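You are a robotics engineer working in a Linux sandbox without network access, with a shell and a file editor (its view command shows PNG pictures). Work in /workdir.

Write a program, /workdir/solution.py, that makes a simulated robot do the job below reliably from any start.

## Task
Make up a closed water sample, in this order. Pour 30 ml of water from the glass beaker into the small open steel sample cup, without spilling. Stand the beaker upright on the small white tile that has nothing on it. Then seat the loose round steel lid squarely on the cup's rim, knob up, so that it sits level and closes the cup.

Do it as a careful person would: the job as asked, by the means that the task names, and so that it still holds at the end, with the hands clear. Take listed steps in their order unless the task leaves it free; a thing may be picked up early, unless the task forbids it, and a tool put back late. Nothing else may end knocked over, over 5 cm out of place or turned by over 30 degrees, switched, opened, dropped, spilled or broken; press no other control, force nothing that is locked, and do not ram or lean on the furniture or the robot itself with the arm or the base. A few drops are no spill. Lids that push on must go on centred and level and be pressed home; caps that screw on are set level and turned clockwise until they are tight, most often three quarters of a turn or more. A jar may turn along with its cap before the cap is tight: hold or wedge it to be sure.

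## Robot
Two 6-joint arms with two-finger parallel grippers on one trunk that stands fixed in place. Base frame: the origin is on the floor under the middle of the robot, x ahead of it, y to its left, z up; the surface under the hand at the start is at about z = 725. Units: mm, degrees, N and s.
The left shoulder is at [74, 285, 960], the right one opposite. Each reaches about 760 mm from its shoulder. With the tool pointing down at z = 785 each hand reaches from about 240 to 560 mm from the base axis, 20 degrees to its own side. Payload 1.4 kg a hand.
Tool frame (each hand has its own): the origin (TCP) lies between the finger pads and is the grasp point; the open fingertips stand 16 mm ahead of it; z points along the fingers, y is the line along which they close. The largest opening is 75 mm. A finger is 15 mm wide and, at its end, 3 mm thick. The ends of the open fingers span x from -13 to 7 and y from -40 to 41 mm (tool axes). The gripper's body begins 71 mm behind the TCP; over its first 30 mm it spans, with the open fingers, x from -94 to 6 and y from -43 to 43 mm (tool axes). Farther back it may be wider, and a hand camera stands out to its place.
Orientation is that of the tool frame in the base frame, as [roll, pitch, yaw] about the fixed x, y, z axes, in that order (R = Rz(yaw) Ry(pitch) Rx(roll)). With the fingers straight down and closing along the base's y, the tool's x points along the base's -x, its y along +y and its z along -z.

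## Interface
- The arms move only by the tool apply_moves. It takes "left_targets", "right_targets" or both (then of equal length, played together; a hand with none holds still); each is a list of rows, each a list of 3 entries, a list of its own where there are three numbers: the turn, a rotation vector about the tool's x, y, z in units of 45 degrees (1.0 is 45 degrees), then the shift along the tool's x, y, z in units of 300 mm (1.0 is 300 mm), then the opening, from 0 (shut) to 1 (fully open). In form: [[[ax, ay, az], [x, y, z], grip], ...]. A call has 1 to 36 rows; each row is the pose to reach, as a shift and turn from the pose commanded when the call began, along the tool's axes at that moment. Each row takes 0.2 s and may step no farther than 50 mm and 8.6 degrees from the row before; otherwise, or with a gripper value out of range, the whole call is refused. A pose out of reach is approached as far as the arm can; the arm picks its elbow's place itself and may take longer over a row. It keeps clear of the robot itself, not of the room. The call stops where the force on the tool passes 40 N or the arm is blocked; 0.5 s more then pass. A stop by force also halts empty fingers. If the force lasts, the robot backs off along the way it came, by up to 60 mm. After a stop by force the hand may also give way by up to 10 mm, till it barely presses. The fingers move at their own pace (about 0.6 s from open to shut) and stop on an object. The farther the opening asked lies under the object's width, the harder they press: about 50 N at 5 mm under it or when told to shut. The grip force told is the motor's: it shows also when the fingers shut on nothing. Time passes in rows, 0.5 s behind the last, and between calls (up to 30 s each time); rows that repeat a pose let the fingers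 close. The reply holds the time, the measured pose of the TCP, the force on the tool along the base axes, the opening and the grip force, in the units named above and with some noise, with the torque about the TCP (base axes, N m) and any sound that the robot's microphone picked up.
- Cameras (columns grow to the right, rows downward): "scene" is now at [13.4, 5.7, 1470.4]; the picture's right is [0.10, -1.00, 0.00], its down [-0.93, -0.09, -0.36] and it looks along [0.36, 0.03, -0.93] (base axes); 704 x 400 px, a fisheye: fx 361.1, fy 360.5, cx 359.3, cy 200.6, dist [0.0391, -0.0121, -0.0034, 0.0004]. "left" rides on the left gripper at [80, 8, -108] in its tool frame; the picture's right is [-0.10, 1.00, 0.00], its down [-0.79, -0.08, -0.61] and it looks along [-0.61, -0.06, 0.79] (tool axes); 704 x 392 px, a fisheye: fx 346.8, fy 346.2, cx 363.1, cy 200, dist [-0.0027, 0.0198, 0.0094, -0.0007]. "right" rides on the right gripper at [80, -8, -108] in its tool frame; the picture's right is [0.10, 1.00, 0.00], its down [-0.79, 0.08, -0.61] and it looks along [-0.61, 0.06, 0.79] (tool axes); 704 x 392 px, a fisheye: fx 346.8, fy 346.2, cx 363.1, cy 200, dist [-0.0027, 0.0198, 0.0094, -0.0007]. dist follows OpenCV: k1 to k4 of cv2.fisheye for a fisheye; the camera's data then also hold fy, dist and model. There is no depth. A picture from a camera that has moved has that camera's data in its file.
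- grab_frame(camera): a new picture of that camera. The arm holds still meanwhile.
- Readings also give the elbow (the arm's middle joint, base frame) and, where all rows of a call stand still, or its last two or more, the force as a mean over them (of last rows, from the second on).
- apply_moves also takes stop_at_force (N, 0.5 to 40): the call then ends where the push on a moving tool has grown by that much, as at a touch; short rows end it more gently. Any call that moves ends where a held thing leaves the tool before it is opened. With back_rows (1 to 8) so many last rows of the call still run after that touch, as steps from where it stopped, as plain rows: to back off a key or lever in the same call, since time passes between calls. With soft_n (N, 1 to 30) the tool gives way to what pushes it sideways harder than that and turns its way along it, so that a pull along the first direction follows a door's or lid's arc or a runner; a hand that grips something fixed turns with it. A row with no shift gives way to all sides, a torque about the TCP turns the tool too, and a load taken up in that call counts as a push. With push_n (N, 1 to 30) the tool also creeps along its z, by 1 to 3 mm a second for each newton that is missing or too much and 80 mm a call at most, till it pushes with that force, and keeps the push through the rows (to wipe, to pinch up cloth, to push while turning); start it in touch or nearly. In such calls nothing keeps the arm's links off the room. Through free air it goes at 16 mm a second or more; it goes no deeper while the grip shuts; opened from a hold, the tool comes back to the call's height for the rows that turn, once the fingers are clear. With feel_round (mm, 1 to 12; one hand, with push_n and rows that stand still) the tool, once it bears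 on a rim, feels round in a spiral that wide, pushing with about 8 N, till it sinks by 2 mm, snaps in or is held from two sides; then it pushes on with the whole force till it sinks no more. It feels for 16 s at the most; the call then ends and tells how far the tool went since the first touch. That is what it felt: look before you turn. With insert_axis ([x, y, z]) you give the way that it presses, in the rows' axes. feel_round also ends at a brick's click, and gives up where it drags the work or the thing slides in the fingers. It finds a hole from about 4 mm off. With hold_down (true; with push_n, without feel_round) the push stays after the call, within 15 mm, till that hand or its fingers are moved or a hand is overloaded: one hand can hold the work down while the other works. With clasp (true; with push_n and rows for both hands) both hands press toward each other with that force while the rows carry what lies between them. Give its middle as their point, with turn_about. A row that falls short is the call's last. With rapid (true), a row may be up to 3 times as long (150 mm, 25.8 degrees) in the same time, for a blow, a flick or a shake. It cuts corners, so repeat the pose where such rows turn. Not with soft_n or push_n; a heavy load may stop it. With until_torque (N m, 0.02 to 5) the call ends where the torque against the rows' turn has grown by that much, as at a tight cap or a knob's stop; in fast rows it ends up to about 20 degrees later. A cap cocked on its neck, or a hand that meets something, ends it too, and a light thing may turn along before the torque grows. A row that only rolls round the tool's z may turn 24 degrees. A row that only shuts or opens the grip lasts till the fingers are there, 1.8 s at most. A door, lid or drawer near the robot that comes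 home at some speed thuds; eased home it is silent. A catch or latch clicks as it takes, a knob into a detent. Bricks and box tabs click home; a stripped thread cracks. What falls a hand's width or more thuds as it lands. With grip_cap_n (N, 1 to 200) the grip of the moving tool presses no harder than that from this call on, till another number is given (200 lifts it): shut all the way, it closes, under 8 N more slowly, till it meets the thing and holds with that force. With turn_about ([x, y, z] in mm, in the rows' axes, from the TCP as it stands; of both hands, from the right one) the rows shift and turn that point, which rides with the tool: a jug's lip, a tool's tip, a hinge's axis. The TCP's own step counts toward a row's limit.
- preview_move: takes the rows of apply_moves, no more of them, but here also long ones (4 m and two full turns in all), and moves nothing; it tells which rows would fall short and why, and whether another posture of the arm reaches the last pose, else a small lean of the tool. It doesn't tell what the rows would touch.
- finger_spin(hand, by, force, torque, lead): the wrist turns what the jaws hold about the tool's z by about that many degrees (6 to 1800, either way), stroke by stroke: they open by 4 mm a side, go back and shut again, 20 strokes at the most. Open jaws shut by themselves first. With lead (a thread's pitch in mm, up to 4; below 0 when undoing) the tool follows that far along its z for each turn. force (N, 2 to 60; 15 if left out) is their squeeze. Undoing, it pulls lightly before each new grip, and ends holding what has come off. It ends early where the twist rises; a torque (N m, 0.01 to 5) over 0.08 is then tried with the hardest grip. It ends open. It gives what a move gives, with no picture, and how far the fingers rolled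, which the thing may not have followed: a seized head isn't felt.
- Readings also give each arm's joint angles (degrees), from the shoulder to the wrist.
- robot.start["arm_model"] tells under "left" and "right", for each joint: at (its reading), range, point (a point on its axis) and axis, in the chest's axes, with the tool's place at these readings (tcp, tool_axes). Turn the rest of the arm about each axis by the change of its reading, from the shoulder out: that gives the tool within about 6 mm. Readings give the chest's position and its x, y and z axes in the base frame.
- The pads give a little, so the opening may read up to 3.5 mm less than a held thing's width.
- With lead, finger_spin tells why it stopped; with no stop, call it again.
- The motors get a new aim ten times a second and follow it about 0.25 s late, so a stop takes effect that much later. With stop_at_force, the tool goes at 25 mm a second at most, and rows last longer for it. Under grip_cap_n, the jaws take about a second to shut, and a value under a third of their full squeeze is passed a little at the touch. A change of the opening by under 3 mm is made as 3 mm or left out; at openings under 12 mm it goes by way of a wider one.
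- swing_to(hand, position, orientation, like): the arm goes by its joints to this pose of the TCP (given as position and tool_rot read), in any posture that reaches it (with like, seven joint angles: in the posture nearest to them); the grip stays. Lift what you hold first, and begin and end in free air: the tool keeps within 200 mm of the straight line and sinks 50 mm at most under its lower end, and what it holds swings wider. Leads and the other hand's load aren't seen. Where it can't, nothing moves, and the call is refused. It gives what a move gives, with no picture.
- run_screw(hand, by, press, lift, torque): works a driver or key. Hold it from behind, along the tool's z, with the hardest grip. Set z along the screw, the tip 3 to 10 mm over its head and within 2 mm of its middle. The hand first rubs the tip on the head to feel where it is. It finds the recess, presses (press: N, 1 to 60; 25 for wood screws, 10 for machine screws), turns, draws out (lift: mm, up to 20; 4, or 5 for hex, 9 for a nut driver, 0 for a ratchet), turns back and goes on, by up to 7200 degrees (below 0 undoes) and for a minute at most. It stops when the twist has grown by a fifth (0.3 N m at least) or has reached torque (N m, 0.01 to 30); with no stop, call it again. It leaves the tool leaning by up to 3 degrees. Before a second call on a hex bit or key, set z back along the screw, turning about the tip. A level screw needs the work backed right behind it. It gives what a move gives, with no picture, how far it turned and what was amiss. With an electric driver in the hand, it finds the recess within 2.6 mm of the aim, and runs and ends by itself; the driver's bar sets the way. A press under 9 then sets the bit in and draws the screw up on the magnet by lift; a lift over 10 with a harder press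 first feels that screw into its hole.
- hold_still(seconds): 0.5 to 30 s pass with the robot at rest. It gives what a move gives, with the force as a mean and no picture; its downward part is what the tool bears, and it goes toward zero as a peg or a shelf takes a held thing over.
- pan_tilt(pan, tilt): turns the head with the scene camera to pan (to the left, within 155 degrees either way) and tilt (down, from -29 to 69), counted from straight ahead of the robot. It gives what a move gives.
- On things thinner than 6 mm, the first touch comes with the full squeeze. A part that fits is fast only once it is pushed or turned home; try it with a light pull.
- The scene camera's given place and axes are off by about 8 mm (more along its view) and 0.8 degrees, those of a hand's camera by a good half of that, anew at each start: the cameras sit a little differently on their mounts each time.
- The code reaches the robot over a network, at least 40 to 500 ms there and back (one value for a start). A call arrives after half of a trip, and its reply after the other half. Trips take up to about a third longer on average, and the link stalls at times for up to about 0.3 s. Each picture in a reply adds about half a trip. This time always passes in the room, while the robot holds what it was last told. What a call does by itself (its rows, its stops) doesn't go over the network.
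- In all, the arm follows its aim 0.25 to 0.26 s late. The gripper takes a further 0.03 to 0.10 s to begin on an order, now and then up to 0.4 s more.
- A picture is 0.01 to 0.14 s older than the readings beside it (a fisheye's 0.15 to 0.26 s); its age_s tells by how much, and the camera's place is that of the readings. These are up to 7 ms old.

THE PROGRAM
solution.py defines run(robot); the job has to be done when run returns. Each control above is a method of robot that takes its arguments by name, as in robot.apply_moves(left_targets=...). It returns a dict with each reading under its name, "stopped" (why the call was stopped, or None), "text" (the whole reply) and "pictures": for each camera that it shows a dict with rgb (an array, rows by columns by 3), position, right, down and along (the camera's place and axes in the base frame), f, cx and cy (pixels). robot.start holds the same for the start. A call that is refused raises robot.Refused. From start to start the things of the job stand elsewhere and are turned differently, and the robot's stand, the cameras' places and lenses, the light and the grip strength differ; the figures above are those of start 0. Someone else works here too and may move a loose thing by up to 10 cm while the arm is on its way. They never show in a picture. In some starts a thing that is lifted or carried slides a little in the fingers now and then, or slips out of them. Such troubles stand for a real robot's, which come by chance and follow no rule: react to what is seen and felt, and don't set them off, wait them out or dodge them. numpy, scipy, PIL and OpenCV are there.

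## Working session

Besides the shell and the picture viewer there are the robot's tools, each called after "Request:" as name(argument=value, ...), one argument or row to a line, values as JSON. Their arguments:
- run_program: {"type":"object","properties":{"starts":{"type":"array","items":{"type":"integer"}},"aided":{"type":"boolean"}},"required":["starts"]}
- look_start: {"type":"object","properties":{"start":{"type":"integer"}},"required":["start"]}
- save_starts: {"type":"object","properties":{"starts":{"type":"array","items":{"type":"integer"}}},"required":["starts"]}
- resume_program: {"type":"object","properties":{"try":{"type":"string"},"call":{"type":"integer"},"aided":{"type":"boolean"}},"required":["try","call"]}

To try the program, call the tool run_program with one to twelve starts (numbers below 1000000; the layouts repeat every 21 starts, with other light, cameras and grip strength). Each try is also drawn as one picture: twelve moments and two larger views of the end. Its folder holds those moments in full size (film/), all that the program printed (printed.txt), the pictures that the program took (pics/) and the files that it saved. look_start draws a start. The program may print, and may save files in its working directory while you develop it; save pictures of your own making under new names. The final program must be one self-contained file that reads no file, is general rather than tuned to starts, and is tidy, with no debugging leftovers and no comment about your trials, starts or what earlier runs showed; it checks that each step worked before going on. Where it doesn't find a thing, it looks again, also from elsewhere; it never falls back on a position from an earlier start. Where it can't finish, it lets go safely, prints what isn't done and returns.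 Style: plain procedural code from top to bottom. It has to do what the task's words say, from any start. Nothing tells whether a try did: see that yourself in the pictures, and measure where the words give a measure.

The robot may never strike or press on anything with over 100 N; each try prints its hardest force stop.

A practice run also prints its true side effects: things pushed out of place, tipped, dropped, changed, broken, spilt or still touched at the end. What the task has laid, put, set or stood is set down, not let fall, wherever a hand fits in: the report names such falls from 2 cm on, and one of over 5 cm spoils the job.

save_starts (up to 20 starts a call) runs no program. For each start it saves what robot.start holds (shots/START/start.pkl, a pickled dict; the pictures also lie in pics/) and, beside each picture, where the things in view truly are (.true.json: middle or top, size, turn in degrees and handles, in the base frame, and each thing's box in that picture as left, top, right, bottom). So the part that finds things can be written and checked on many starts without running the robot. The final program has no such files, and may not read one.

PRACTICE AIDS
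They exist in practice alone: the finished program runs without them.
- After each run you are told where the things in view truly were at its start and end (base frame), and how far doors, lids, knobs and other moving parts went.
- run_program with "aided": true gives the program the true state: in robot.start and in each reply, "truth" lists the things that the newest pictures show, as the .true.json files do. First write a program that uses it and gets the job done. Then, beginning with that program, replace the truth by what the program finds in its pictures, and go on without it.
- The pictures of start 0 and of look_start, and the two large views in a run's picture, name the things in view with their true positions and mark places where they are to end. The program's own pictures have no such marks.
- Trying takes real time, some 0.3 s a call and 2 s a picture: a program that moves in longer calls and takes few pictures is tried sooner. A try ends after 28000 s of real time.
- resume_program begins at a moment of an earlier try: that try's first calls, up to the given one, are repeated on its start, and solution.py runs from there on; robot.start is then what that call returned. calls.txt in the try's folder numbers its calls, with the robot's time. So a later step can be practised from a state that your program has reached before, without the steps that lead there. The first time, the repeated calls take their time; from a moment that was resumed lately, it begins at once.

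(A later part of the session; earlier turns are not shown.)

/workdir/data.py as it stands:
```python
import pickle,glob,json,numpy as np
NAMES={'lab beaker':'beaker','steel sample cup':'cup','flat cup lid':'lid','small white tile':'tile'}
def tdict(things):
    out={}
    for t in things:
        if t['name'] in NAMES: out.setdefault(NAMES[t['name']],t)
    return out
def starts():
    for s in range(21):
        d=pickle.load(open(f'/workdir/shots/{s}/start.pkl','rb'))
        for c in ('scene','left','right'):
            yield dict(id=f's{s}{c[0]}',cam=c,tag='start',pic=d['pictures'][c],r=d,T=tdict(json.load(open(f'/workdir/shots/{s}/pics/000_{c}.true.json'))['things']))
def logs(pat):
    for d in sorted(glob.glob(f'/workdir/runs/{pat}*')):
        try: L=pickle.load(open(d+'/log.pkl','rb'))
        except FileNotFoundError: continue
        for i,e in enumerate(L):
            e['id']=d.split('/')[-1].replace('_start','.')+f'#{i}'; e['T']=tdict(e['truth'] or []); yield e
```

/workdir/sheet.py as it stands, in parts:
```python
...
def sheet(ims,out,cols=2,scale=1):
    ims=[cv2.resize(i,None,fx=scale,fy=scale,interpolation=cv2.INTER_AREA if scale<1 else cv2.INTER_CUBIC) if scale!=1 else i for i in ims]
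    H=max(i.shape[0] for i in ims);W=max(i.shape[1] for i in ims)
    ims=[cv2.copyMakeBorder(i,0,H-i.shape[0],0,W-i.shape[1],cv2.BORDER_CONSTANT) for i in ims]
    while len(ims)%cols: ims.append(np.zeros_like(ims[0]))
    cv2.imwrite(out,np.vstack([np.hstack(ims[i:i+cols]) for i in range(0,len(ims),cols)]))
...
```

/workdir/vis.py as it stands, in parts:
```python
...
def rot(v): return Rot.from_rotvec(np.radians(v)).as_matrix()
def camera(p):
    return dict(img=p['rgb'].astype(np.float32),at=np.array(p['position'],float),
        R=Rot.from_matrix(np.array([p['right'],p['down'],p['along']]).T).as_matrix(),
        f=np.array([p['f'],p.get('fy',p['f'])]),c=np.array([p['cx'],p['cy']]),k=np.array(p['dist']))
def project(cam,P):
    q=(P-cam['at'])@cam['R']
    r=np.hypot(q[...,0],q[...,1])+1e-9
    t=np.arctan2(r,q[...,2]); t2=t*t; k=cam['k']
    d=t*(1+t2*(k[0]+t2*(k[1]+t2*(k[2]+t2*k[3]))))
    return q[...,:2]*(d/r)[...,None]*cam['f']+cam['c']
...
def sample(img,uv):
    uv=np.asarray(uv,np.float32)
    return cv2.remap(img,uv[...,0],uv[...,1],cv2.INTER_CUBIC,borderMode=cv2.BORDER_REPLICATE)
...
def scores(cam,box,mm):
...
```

```bash
cd /workdir; cat >> vis.py <<'E'
def circle(centre,R,r,n=72,a0=0,a1=360):
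    a=np.radians(np.linspace(a0,a1,n,endpoint=False))
    d=np.stack([np.cos(a),np.sin(a),0*a],-1)@R.T
    return centre+r*d,np.cross(R[:,2],d)
def edge_offsets(cam,P,T,reach,kind='step'):
    uv=project(cam,P); t=project(cam,P+.1*T)-uv
    n=np.stack([t[:,1],-t[:,0]],-1)/np.linalg.norm(t,axis=1)[:,None]
    t=np.stack([-n[:,1],n[:,0]],-1)
    s=np.arange(-reach-2,reach+2.01,.5)
    prof=np.mean([sample(cam['log'],uv[:,None]+s[None,:,None]*n[:,None]+k*t[:,None]) for k in(-1.2,0,1.2)],0)
    if kind=='step': g=np.linalg.norm(prof[:,5:-3]-prof[:,3:-5],axis=-1)+.5*np.linalg.norm(prof[:,6:-2]-prof[:,2:-6],axis=-1)
    elif kind=='dark': g=np.maximum((np.minimum(prof[:,8:],prof[:,:-8])-prof[:,4:-4]).sum(-1),0)
    else: g=np.linalg.norm((prof[:,8:]+prof[:,:-8])/2-prof[:,4:-4],axis=-1)
    s=s[4:-4]
    w=g*np.exp(-.5*(s/(.8*reach))**2)
    i=np.clip(w.argmax(1),1,len(s)-2);k=np.arange(len(i))
    a,b,c=g[k,i-1],g[k,i],g[k,i+1]
    off=s[i]+.5*np.clip(.5*(a-c)/np.minimum(a-2*b+c,-1e-6),-1,1)
    ok=(uv>3).all(1)&(uv<np.array(cam['img'].shape[1::-1])-4).all(1)
    return uv+off[:,None]*n,n,ok*b**2/(b**2+.12**2)*(b>=np.maximum(a,c)*.97),off
def fit(cam,shape,x,sd,reaches=(6,4,3,2,2),x0=None):
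    if 'log' not in cam: cam['log']=cv2.GaussianBlur(np.log(cam['img']+15),(0,0),.6)
    x=np.array(x,float);sd=np.array(sd,float);x0=x.copy() if x0 is None else np.array(x0,float)
    for reach in reaches:
        parts=[edge_offsets(cam,P,T,reach,k) for P,T,k in shape(x)]
        hit,n,w,off=[np.concatenate(v) for v in zip(*parts)]
        res=lambda x:((project(cam,np.concatenate([p[0] for p in shape(x)]))-hit)*n).sum(1)
        r=res(x);J=np.stack([(res(x+np.eye(len(x))[j]*.1)-r)/.1 for j in range(len(x))],1)
        d=np.zeros(len(x))
        for c in (reach/2,reach/3,reach/4,reach/4):
            W=w/(1+((r+J@d)/c)**2)**2
            d=-np.linalg.solve(J.T@(W[:,None]*J)+np.diag(1/sd**2),J.T@(W*r)+(x-x0)/sd**2)
        x=x+d
    good=w*(np.abs(r+J@d)<.8)
    return x,[float(g.mean()) for g in np.split(good,np.cumsum([len(p[0]) for p in parts])[:-1])]
E
cat > t_geo.py <<'E'
from vis import *
from data import *
from sheet import *
np.set_printoptions(precision=2,suppress=True,linewidth=160)
def coarse(cam,k,xy):
    S,P=scores(cam,(xy[0]-90,xy[0]+90,xy[1]-90,xy[1]+90),1.)
    d=np.hypot(P[...,0]-xy[0],P[...,1]-xy[1])
    i=np.unravel_index(np.argmax(np.where(d<45,S[k],-9)),d.shape); return P[i][:2],S[k][i]
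def cup(x): 
    R=rot([x[3],x[4],0]); return [(*circle(x[:3],R,29.5),'step'),(*circle(x[:3],R,x[5]),'step')]
def lid(x): return [(*circle(x[:3],rot([x[3],x[4],0]),32),'step')]
def draw(cam,shape,x,sc=4,m=12):
    uv=project(cam,np.concatenate([p[0] for p in shape(x)]))
    lo=np.maximum(uv.min(0).astype(int)-m,0);hi=uv.max(0).astype(int)+m
    im=np.clip(cam['img'][lo[1]:hi[1],lo[0]:hi[0],::-1],0,255).astype(np.uint8)
    sc=330/max(im.shape); im=cv2.resize(im,None,fx=sc,fy=sc,interpolation=cv2.INTER_CUBIC)
    for p in uv: cv2.circle(im,tuple(np.round((p-lo+.5)*sc-.5).astype(int)),1,(0,0,255),-1)
    return im
if __name__=='__main__':
  ims=[]
  for e in logs('009'):
    if e['cam']=='right' and e['tag'] in('cup','lid','watch'):
        k='lid' if e['tag']=='lid' else 'cup'
        if k not in e['T']: continue
        cam=camera(e['pic']); t=np.array(e['T'][k]['centre']); t[2]=766 if k=='cup' else 726
        xy,sc=coarse(cam,k,t)
        x,q=fit(cam,cup,[*xy,766,0,0,25],[20,20,20,6,6,2]) if k=='cup' else fit(cam,lid,[*xy,726,0,0],[20,20,20,6,6])
        print(e['id'],k,'%.2f'%sc,x[:3]-t,x[3:],np.array(q),'dist %.1f / %.1f'%(np.linalg.norm(x[:3]-cam['at']),np.linalg.norm(t-cam['at'])))
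        ims.append(draw(cam,cup if k=='cup' else lid,x))
  sheet(ims[:15],'view/s.png',5)
E
python3 t_geo.py
```

```text
009.21#9 lid 0.58 [  7.63 -11.08  17.87] [-0.83 -4.37] [0.94] dist 282.3 / 296.7
009.21#10 lid 0.47 [ -0.62 -11.43  12.77] [-0.97 -4.65] [0.96] dist 191.2 / 203.1
009.21#11 cup 0.57 [ 3.01 11.01 14.01] [-1.85  4.22 23.99] [0.47 0.35] dist 246.2 / 257.4
009.21#12 cup 0.46 [ 3.33 13.08  6.11] [-5.03  0.68 24.87] [0.37 0.27] dist 192.6 / 195.5
009.21#13 cup 0.65 [ 5.93 -5.61  6.  ] [ 2.81  4.71 24.24] [0.6  0.43] dist 250.4 / 257.3
009.22#9 lid 0.89 [-9.99  4.55 10.96] [1.37 0.63] [0.98] dist 283.7 / 297.0
009.22#10 lid 0.82 [-10.59  12.73   7.92] [1.26 0.71] [0.99] dist 195.1 / 206.4
009.22#11 cup 0.78 [-15.13  -3.46   8.5 ] [-0.08  1.27 24.3 ] [0.88 0.85] dist 234.2 / 248.1
009.22#12 cup 0.46 [-3.9   0.43  0.64] [-2.52 -6.04 24.11] [0.42 0.44] dist 186.7 / 189.0
009.22#13 cup 0.67 [-3.74  7.24 -0.36] [ 6.11  4.06 24.21] [0.62 0.5 ] dist 268.1 / 263.4
009.23#9 lid 0.65 [11.55 -4.23 15.04] [ 0.81 -1.74] [0.97] dist 287.0 / 297.4
009.23#10 lid 0.46 [ 8.28 -5.27 12.11] [ 0.46 -2.23] [0.98] dist 196.2 / 203.3
009.23#11 cup 0.56 [ 8.45  3.14 12.36] [ 5.49  5.42 24.46] [0.55 0.45] dist 253.1 / 261.3
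009.23#12 cup 0.52 [ 7.29  4.1  12.68] [-1.77  4.5  24.25] [0.58 0.41] dist 190.4 / 197.9
009.23#13 cup 0.58 [19.29  8.79 -4.47] [ 3.28  4.6  27.03] [0.52 0.2 ] dist 269.4 / 257.2
009.24#9 lid 0.84 [10.12  3.54  7.86] [-0.31 -3.16] [0.96] dist 294.3 / 298.2
009.24#10 lid 0.85 [5.87 5.1  3.86] [-0.59 -4.05] [0.97] dist 204.3 / 204.9
009.24#11 cup 0.52 [ 2.74 17.45  3.9 ] [ 1.2   4.65 24.49] [0.51 0.43] dist 253.5 / 254.9
009.24#12 cup 0.50 [ 0.02 16.76  3.48] [ 5.76  2.54 24.45] [0.56 0.44] dist 196.2 / 197.9
009.24#13 cup 0.78 [-2.04 -3.39  6.16] [ 0.67 -3.   24.31] [0.95 0.82] dist 244.1 / 251.3
009.25#9 lid 0.84 [-7.33 12.49 14.88] [3.74 0.71] [0.96] dist 280.6 / 296.3
009.25#10 lid 0.72 [-7.34  8.27 10.39] [ 3.71 -0.11] [0.98] dist 191.7 / 203.7
009.25#11 cup 0.61 [-5.81 13.15  3.21] [-4.82 -1.41 24.35] [0.46 0.29] dist 256.8 / 260.9
009.25#12 cup 0.58 [-5.52  8.    8.28] [ 3.82  6.16 24.42] [0.49 0.35] dist 188.6 / 198.0
009.25#13 cup 0.59 [ 0.58 13.72  3.18] [ 6.79 -4.7  23.8 ] [0.56 0.42] dist 257.9 / 252.6
009.26#9 lid 0.79 [ 1.47 11.67 11.44] [ 2.45 -3.02] [0.95] dist 285.9 / 295.7
009.26#10 lid 0.69 [-3.11  8.93  7.47] [ 2.63 -3.81] [0.98] dist 197.9 / 205.5
009.26#11 cup 0.57 [-5.96 25.02  7.5 ] [-3.47  0.47 24.04] [0.48 0.45] dist 251.1 / 258.1
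009.26#12 cup 0.53 [-5.47 22.62  2.04] [-1.94 -3.05 24.12] [0.48 0.39] dist 196.4 / 198.6
009.26#13 cup 0.58 [-5.36 19.87 -1.82] [ 9.3 -3.8 23.9] [0.54 0.49] dist 263.0 / 250.9
```

View /workdir/view/s.png

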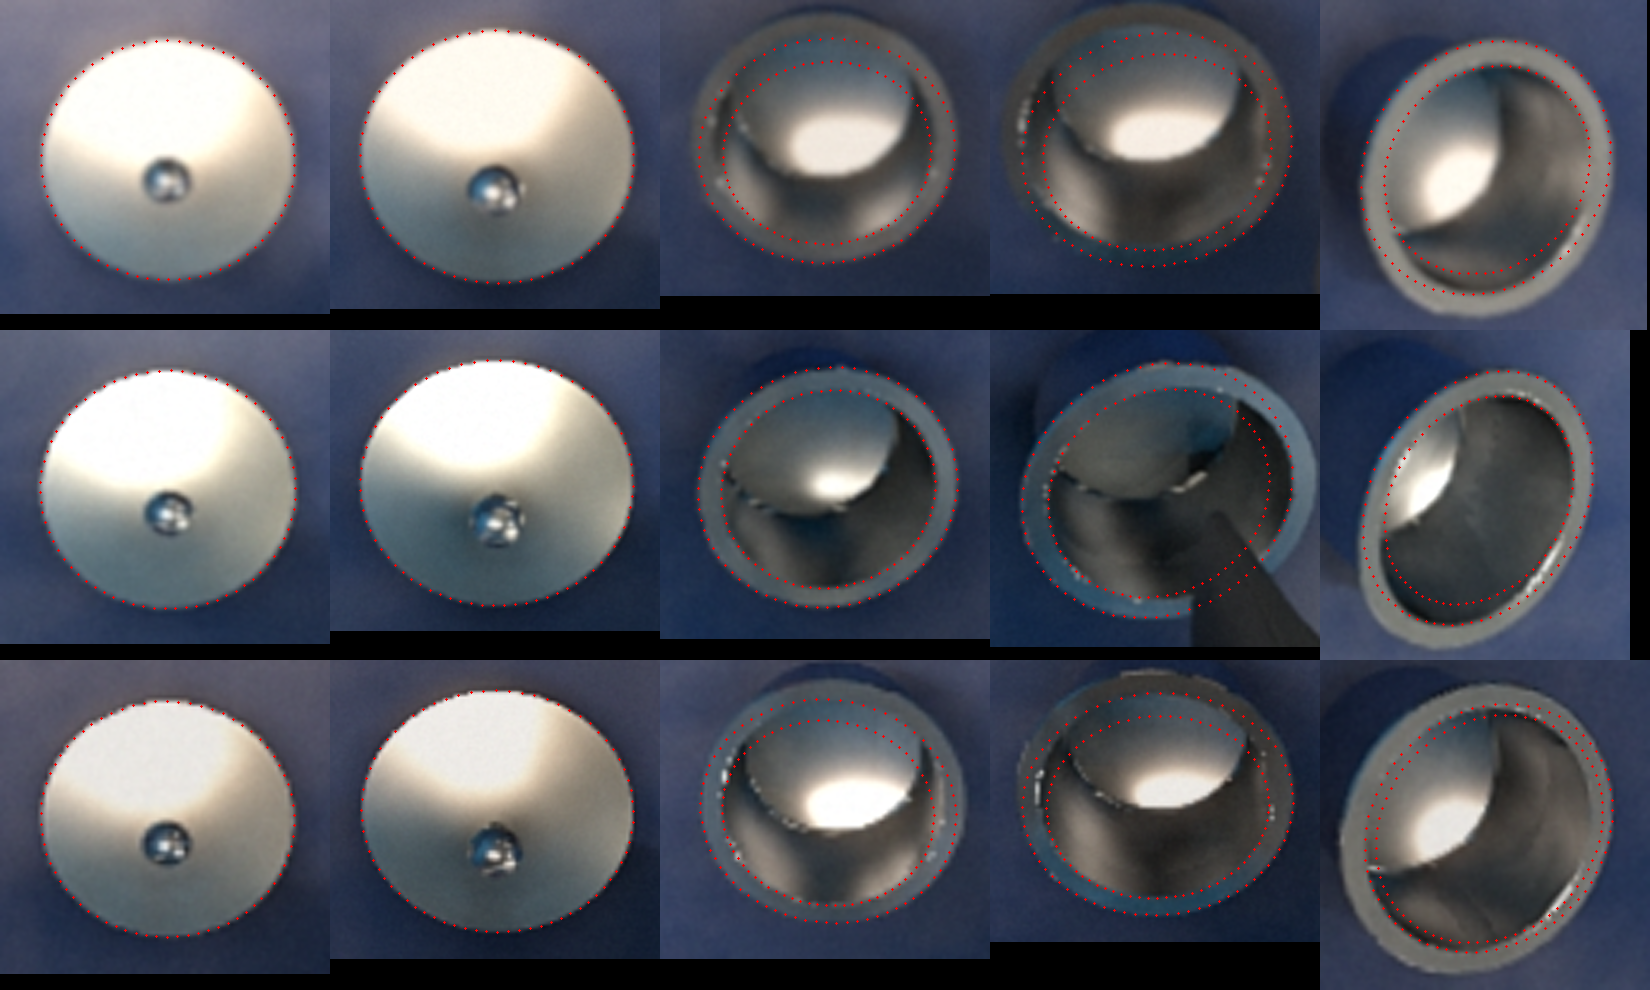

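```bash
cd /workdir; python3 - <<'E'
s=open('vis.py').read()
i=s.index('def edge_offsets')
s=s[:i]+'''def edge_offsets(cam,P,T,reach,kind):
    uv=project(cam,P); t=project(cam,P+.1*T)-uv
    t/=np.linalg.norm(t,axis=1)[:,None]+1e-12
    n=np.stack([t[:,1],-t[:,0]],-1)
    s=np.arange(-reach-2,reach+2.01,.5)
    prof=np.mean([sample(cam['soft'],uv[:,None]+s[None,:,None]*n[:,None]+k*t[:,None]) for k in(-1.2,0,1.2)],0)
    if kind=='step': g=np.linalg.norm(prof[:,5:-3]-prof[:,3:-5]+.5*(prof[:,6:-2]-prof[:,2:-6]),axis=-1)
    elif kind=='dark': g=np.maximum((np.minimum(prof[:,8:],prof[:,:-8])-prof[:,4:-4]).sum(-1),0)
    else: g=np.linalg.norm((prof[:,8:]+prof[:,:-8])/2-prof[:,4:-4],axis=-1)
    s=s[4:-4]
    strength=g**2/(g**2+12.**2)
    peak=(g[:,1:-1]>=g[:,:-2])&(g[:,1:-1]>g[:,2:])
    w=peak*(strength*g**.3*np.exp(-.5*(s/(.7*reach))**2))[:,1:-1]
    i=w.argmax(1)+1;k=np.arange(len(i))
    a,b,c=g[k,i-1],g[k,i],g[k,i+1]
    off=s[i]+.5*np.clip(.5*(a-c)/np.minimum(a-2*b+c,-1e-6),-1,1)
    ok=(uv>3).all(1)&(uv<np.array(cam['img'].shape[1::-1])-4).all(1)&peak.any(1)
    return uv+off[:,None]*n,n,ok*strength[k,i],off
def fit(cam,shape,x,sd,reaches=(6,4,3,2,2),x0=None):
    if 'soft' not in cam: cam['soft']=cv2.GaussianBlur(cam['img'],(0,0),.6)
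    x=np.array(x,float);sd=np.array(sd,float);x0=x.copy() if x0 is None else np.array(x0,float)
    for reach in reaches:
        parts=[edge_offsets(cam,P,T,reach,k) for P,T,k in shape(x)]
        hit,n,w,off=[np.concatenate(v) for v in zip(*parts)]
        res=lambda x:((project(cam,np.concatenate([p[0] for p in shape(x)]))-hit)*n).sum(1)
        r=res(x);J=np.stack([(res(x+np.eye(len(x))[j]*.1)-r)/.1 for j in range(len(x))],1)
        d=np.zeros(len(x))
        for c in (reach,reach/2,reach/3,reach/3):
            W=w/(1+((r+J@d)/c)**2)**2
            d=-np.linalg.solve(J.T@(W[:,None]*J)+np.diag(1/sd**2),J.T@(W*r)+(x-x0)/sd**2)
        x=x+d
    good=w*np.exp(-.5*((r+J@d)/.6)**2)
    return x,[float(g.mean()) for g in np.split(good,np.cumsum([len(p[0]) for p in parts])[:-1])]
'''
open('vis.py','w').write(s)
E
cat > t_geo.py <<'E'
from vis import *
from data import *
from sheet import *
np.set_printoptions(precision=2,suppress=True,linewidth=160)
def coarse(cam,k,xy,dz):
    c=dict(cam);c['at']=cam['at']-[0,0,dz]
    S,P=scores(c,(xy[0]-80,xy[0]+80,xy[1]-80,xy[1]+80),1.3)
    d=np.hypot(P[...,0]-xy[0],P[...,1]-xy[1])
    i=np.unravel_index(np.argmax(np.where(d<45,S[k],-9)),d.shape); return P[i][:2],S[k][i]
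def cup(x): 
    R=rot([x[3],x[4],0]); return [(*circle(x[:3],R,29.5),'step'),(*circle(x[:3],R,x[5]),'step')]
def lid(x): return [(*circle(x[:3],rot([x[3],x[4],0]),32),'step')]
def draw(cam,shape,x,size=330,m=12):
    uv=project(cam,np.concatenate([p[0] for p in shape(x)]))
    lo=np.maximum(uv.min(0).astype(int)-m,0);hi=uv.max(0).astype(int)+m
    im=np.clip(cam['img'][lo[1]:hi[1],lo[0]:hi[0],::-1],0,255).astype(np.uint8)
    sc=size/max(im.shape); im=cv2.resize(im,None,fx=sc,fy=sc,interpolation=cv2.INTER_CUBIC)
    for p in uv: cv2.circle(im,tuple(np.round((p-lo+.5)*sc-.5).astype(int)),1,(0,0,255),-1)
    return im
def find(cam,k,t):
    best=None
    for dz in (-12,0,12,24):
        xy,sc=coarse(cam,k,t,dz)
        x,q=fit(cam,cup,[*xy,766+dz,0,0,24.4],[20,20,20,6,6,.5]) if k=='cup' else fit(cam,lid,[*xy,726+dz,0,0],[20,20,20,6,6])
        if best is None or np.mean(q)>np.mean(best[1]): best=x,q,dz
    return best
if __name__=='__main__':
  ims=[]
  for e in logs('009'):
    if e['cam']=='right' and e['tag'] in('cup','lid','watch'):
        k='lid' if e['tag']=='lid' else 'cup'
        if k not in e['T']: continue
        cam=camera(e['pic']); t=np.array(e['T'][k]['centre']); t[2]=766 if k=='cup' else 726
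        x,q,dz=find(cam,k,t)
        print(e['id'],k,dz,x[:3]-t,x[3:],np.array(q),'dist %.1f / %.1f'%(np.linalg.norm(x[:3]-cam['at']),np.linalg.norm(t-cam['at'])))
        if k=='cup': ims.append(draw(cam,cup if k=='cup' else lid,x,280))
  sheet(ims[:15],'view/s.png',5)
E
python3 t_geo.py
```

```text
009.21#9 lid 0 [  8.26 -11.14  16.04] [-0.63 -4.64] [0.96] dist 284.2 / 296.7
009.21#10 lid 12 [ -0.13 -11.47  11.75] [-1.08 -4.65] [0.95] dist 192.4 / 203.1
009.21#11 cup 24 [-3.03  9.26 20.27] [ 1.96 -4.36 24.63] [0.81 0.54] dist 238.0 / 257.4
009.21#12 cup 24 [-5.11  8.95 15.16] [ 2.16 -5.34 24.71] [0.52 0.51] dist 180.3 / 195.5
009.21#13 cup 24 [  5.41 -10.32  15.63] [ 0.87 -3.2  24.44] [0.9  0.73] dist 239.9 / 257.3
009.22#9 lid 0 [-9.51  4.63  9.28] [1.19 0.32] [0.97] dist 285.5 / 297.0
009.22#10 lid 12 [-10.23  12.78   7.08] [1.06 0.66] [0.96] dist 196.0 / 206.4
009.22#11 cup 12 [-14.88  -3.28   7.86] [-0.22  1.68 24.5 ] [0.89 0.79] dist 234.9 / 248.1
009.22#12 cup 12 [-10.33  -1.44  12.44] [ 0.76  1.09 24.36] [0.69 0.7 ] dist 173.3 / 189.0
009.22#13 cup 12 [-4.79 -7.52 14.84] [ 1.48  1.12 24.45] [0.86 0.79] dist 247.0 / 263.4
009.23#9 lid 12 [12.03 -4.2  13.73] [ 0.74 -1.84] [0.96] dist 288.4 / 297.4
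009.23#10 lid 12 [ 8.66 -5.26 11.4 ] [ 0.34 -2.29] [0.96] dist 197.0 / 203.3
009.23#11 cup 24 [ 2.89  3.73 18.76] [ 1.39 -1.39 24.69] [0.85 0.63] dist 245.1 / 261.3
009.23#12 cup 12 [ 2.8   2.78 15.32] [ 2.23 -2.29 24.5 ] [0.74 0.67] dist 185.8 / 197.9
009.23#13 cup 24 [13.37 -9.07 18.77] [ 1.41 -1.08 24.61] [0.91 0.76] dist 239.6 / 257.2
009.24#9 lid 0 [10.73  3.62  6.28] [-0.46 -3.11] [0.95] dist 295.9 / 298.2
009.24#10 lid 0 [6.33 5.17 2.98] [-0.83 -4.  ] [0.96] dist 205.3 / 204.9
009.24#11 cup 24 [ 1.89 16.92 11.76] [ 1.9  -4.16 24.71] [0.79 0.67] dist 245.9 / 254.9
009.24#12 cup 12 [-0.13 16.23  7.34] [ 2.49 -4.72 24.62] [0.64 0.67] dist 192.7 / 197.9
009.24#13 cup 12 [-1.92 -3.04  5.7 ] [ 0.27 -2.94 24.49] [0.91 0.8 ] dist 244.7 / 251.3
009.25#9 lid 24 [-6.63 12.67 12.65] [3.4  0.59] [0.96] dist 283.0 / 296.3
009.25#10 lid -12 [-6.77  8.38  9.16] [ 3.23 -0.09] [0.96] dist 193.0 / 203.7
009.25#11 cup 24 [-11.64   9.03  16.48] [ 3.06 -0.32 24.6 ] [0.81 0.55] dist 242.1 / 260.9
009.25#12 cup 12 [-10.2    7.74  11.87] [ 3.25 -0.27 24.61] [0.68 0.58] dist 183.3 / 198.0
009.25#13 cup 12 [-0.43 -0.91 20.83] [ 3.36  0.29 24.39] [0.9  0.73] dist 235.2 / 252.6
009.26#9 lid -12 [ 2.08 11.83  9.73] [ 2.31 -3.05] [0.94] dist 287.7 / 295.7
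009.26#10 lid 0 [-2.69  9.03  6.61] [ 2.34 -3.7 ] [0.94] dist 198.9 / 205.5
009.26#11 cup 12 [-11.04  21.49  16.2 ] [ 3.47 -2.24 24.67] [0.76 0.59] dist 240.8 / 258.1
009.26#12 cup 12 [-11.66  18.07  12.41] [ 3.31 -2.09 24.61] [0.52 0.59] dist 183.9 / 198.6
009.26#13 cup 24 [-5.77  4.76 17.85] [ 3.04 -1.77 24.41] [0.91 0.75] dist 238.3 / 250.9
```

View /workdir/view/s.png

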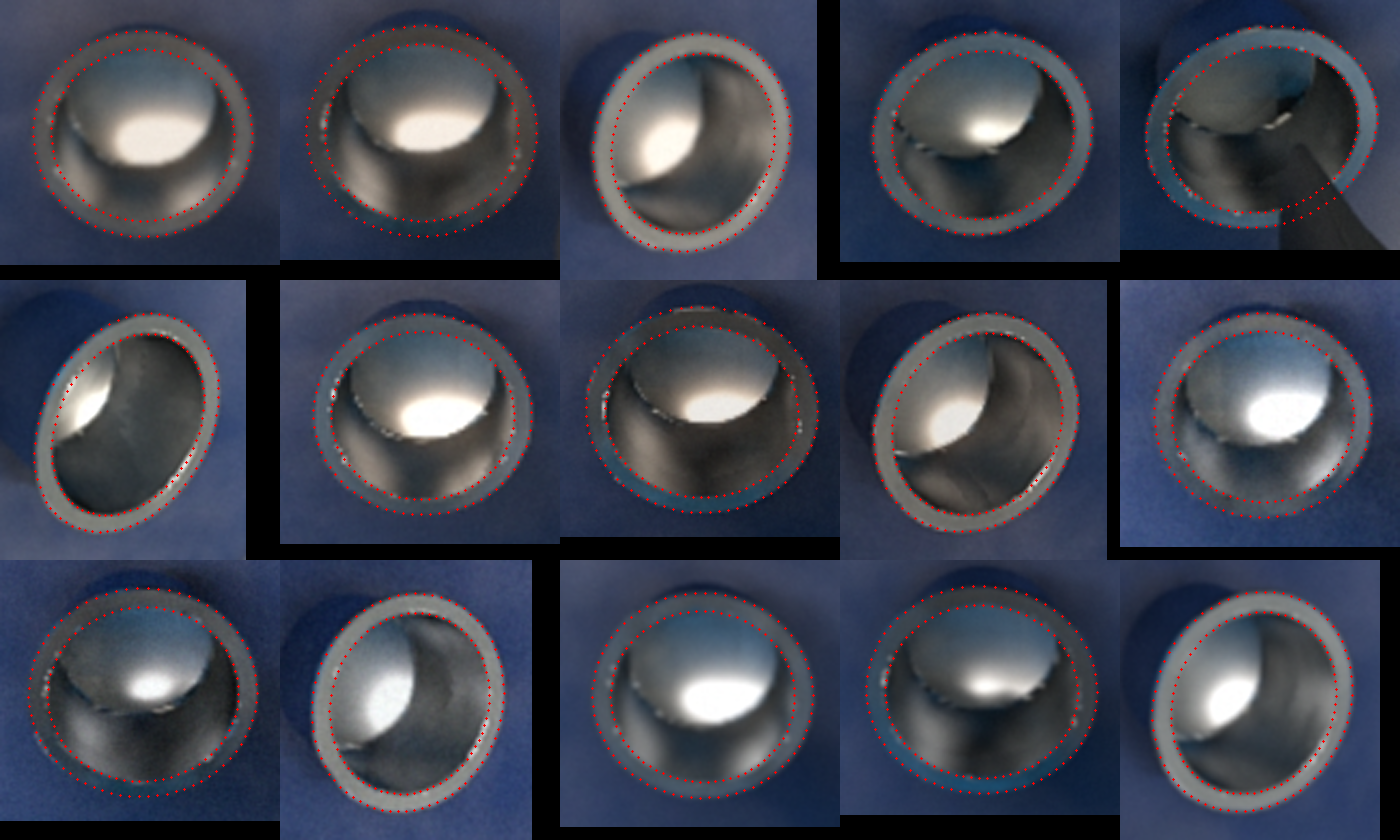

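```bash
cd /workdir; ls; ls runs; cat kin.py; cat dev.py
```

```text
__pycache__
crops.py
data.py
dev.py
kin.py
mont.py
pics
plan1.py
runs
sheet.py
shots
solution.py
start0
t_det.py
t_geo.py
tools_list.py
view
vis.py
003_start0
004_start8
005_start8
006_start8
007_start10
007_start14
008_start14
009_start21
009_start22
009_start23
009_start24
009_start25
009_start26
import numpy as np, pickle, json
from scipy.spatial.transform import Rotation as Rot
def load(s): return pickle.load(open(f'/workdir/shots/{s}/start.pkl','rb'))
def truth(s):
    th={}
    for c in ['scene','left','right']:
        for t in json.load(open(f'/workdir/shots/{s}/pics/000_{c}.true.json'))['things']:
            th.setdefault(t['name'],t)
    return th
def rod(a,t):
    K=np.array([[0,-a[2],a[1]],[a[2],0,-a[0]],[-a[1],a[0],0]])
    return np.eye(3)+np.sin(t)*K+(1-np.cos(t))*K@K
def model(st,hand):
    m=st['arm_model'][hand]; J=[0,1,3,4,5,6]
    ax=np.array(m['axis'])[J]; ax/=np.linalg.norm(ax,axis=1)[:,None]
    c=np.array(st['chest position'])
    return dict(at=np.array(m['at'])[J],rng=np.array(m['range'])[J],pt=np.array(m['point'])[J]+c,ax=ax,tcp=np.array(m['tcp'])+c,R=Rot.from_matrix(np.array(m['tool_axes']).T).as_matrix())
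def fk(m,q):
    R=np.eye(3);t=np.zeros(3);P=[];A=[]
    for i in range(6):
        P.append(R@m['pt'][i]+t);A.append(R@m['ax'][i])
        r=rod(m['ax'][i],np.radians(q[i]-m['at'][i]))
        t=R@(m['pt'][i]-r@m['pt'][i])+t;R=R@r
    return R@m['tcp']+t,R@m['R'],np.array(P),np.array(A)
def ik(m,p,R,q):
    q=np.array(q,float)
    for it in range(60):
        p0,R0,P,A=fk(m,q)
        e=np.r_[p-p0,200*Rot.from_matrix(R@R0.T).as_rotvec()]
        if np.linalg.norm(e)<.3:break
        J=np.vstack([np.cross(A,p0-P).T,200*A.T])
        d=np.degrees(np.linalg.solve(J.T@J+30*np.eye(6),J.T@e))
        d*=min(1,20/np.abs(d).max())
        q=np.clip(q+d,m['rng'][:,0],m['rng'][:,1])
    return q,np.linalg.norm(e)
def toolR(az,pitch):
    return Rot.from_euler('xyz',[180,90-pitch,180+az],degrees=True).as_matrix()
if __name__=='__main__':
    np.set_printoptions(precision=1,suppress=True,linewidth=150)
    st=load(0);m=model(st,'left')
    print(fk(m,[19.8,0.3,105.3,74.2,90.4,19.7])[:2])
    print(fk(m,[0,0,90,0,90,0]))
    print(toolR(0,30))
    for s in range(21):
        th=truth(s)
        out=f'{s:2d} '
        for pitch in (25,35,45,55):
            out+=f' | p{pitch}'
            for n in ('lab beaker','small white tile'):
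                c=np.array(th[n]['centre']);c[2]=785
                rad=np.degrees(np.arctan2(c[1]-300,c[0]-60))
                q,e=ik(m,c,toolR(rad,pitch),[-rad,20,100,0,90,0])
                out+=f' {np.hypot(c[1]-300,c[0]-60):4.0f}:'+(f'{q[1]:4.0f}{q[2]:4.0f}{q[3]:4.0f}' if e<1 else f'  e={e:5.0f}   ')
        print(out)
import numpy as np, pickle, json, cv2
from scipy.spatial.transform import Rotation as Rot
from kin import model, fk, ik, toolR, rod
np.set_printoptions(precision=1,suppress=True,linewidth=160)
S={}
LOG=[]
def pose(r,h): return np.array(r[h+'_position'],float),Rot.from_euler('xyz',r[h+'_tool_rot'],degrees=True).as_matrix()
def init(robot,down=True):
    S['robot']=robot; S['r']=robot.start
    for h in('left','right'):
        p,R=pose(robot.start,h)
        S[h]=[p,toolR(0,90) if down else R,1.0]
def path(h,poses,grip=None,**kw):
    p0,R0,g=S[h]
    if grip is not None: g=grip
    for k in range(0,len(poses),36):
        ch=poses[k:k+36]
        rows=[[(Rot.from_matrix(R0.T@R).as_rotvec(degrees=True)/45).tolist(),(R0.T@(p-p0)/300).tolist(),g] for p,R in ch]
        r=S['robot'].apply_moves(**{h+'_targets':rows},**kw)
        S['r']=r
        p0,R0=ch[-1]
        S[h]=[p0,R0,g]
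        if r['stopped']:
            print('STOP',r['stopped']); S[h]=[*pose(r,h),g]; break
    p,R=pose(r,h)
    extra=[l for l in r['text'].split('\n') if not l.startswith(('left_','right_','chest','head','time','left joints','right joints'))]
    print(f"t={r['time']} {h} p={p} dp={p-S[h][0]} dR={Rot.from_matrix(R@S[h][1].T).as_rotvec(degrees=True)} F={r[h+'_force']} w={r[h+'_gripper_width']} g={r[h+'_grip_force']} q={r[h+'_joint angles']}",extra)
    return r
def line(p0,R0,p,R,step=30,ang=6):
    v=Rot.from_matrix(R0.T@R).as_rotvec()
    n=max(1,int(np.ceil(max(np.linalg.norm(p-p0)/step,np.degrees(np.linalg.norm(v))/ang))))
    return [(p0+(p-p0)*(i/n),R0@Rot.from_rotvec(v*i/n).as_matrix()) for i in range(1,n+1)]
def go(h,p,R=None,step=30,ang=6,grip=None,hold=0,**kw):
    p0,R0,g=S[h]
    if R is None:R=R0
    L=line(p0,R0,np.array(p,float),R,step,ang)
    return path(h,L+L[-1:]*hold,grip,**kw)
def snap(c,tag=''):
    r=S['robot'].grab_frame(camera=c)
    LOG.append(dict(tag=tag,cam=c,pic=r['pictures'][c],r={k:v for k,v in S['r'].items() if k!='pictures'},truth=r.get('truth')))
    return r['pictures'][c]
def save(): pickle.dump(LOG,open('log.pkl','wb'))
def thing(r,n):
    for t in r['truth']:
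        if t['name']==n: return t
def vec(az): return np.array([np.cos(np.radians(az)),np.sin(np.radians(az)),0])
BIAS={h:[np.zeros(3),np.zeros(3)] for h in('left','right')}
def reach(h,p,R,n=1,step=20,ang=5,tol=(1.5,.5),gain=1,**kw):
    p=np.array(p,float)
    for i in range(n):
        b=BIAS[h]
        r=go(h,p+b[0],Rot.from_rotvec(b[1]).as_matrix()@R,step=step,ang=ang,**kw)
        pm,Rm=pose(r,h)
        e=p-pm; w=Rot.from_matrix(R@Rm.T).as_rotvec()
        print('     err',e,np.degrees(w))
        if np.linalg.norm(e)<tol[0] and np.degrees(np.linalg.norm(w))<tol[1]: break
        BIAS[h]=[b[0]+gain*e,b[1]+gain*w]
    return r
CAMP={'left':np.array([80,8,-108.]),'right':np.array([80,-8,-108.])}
```

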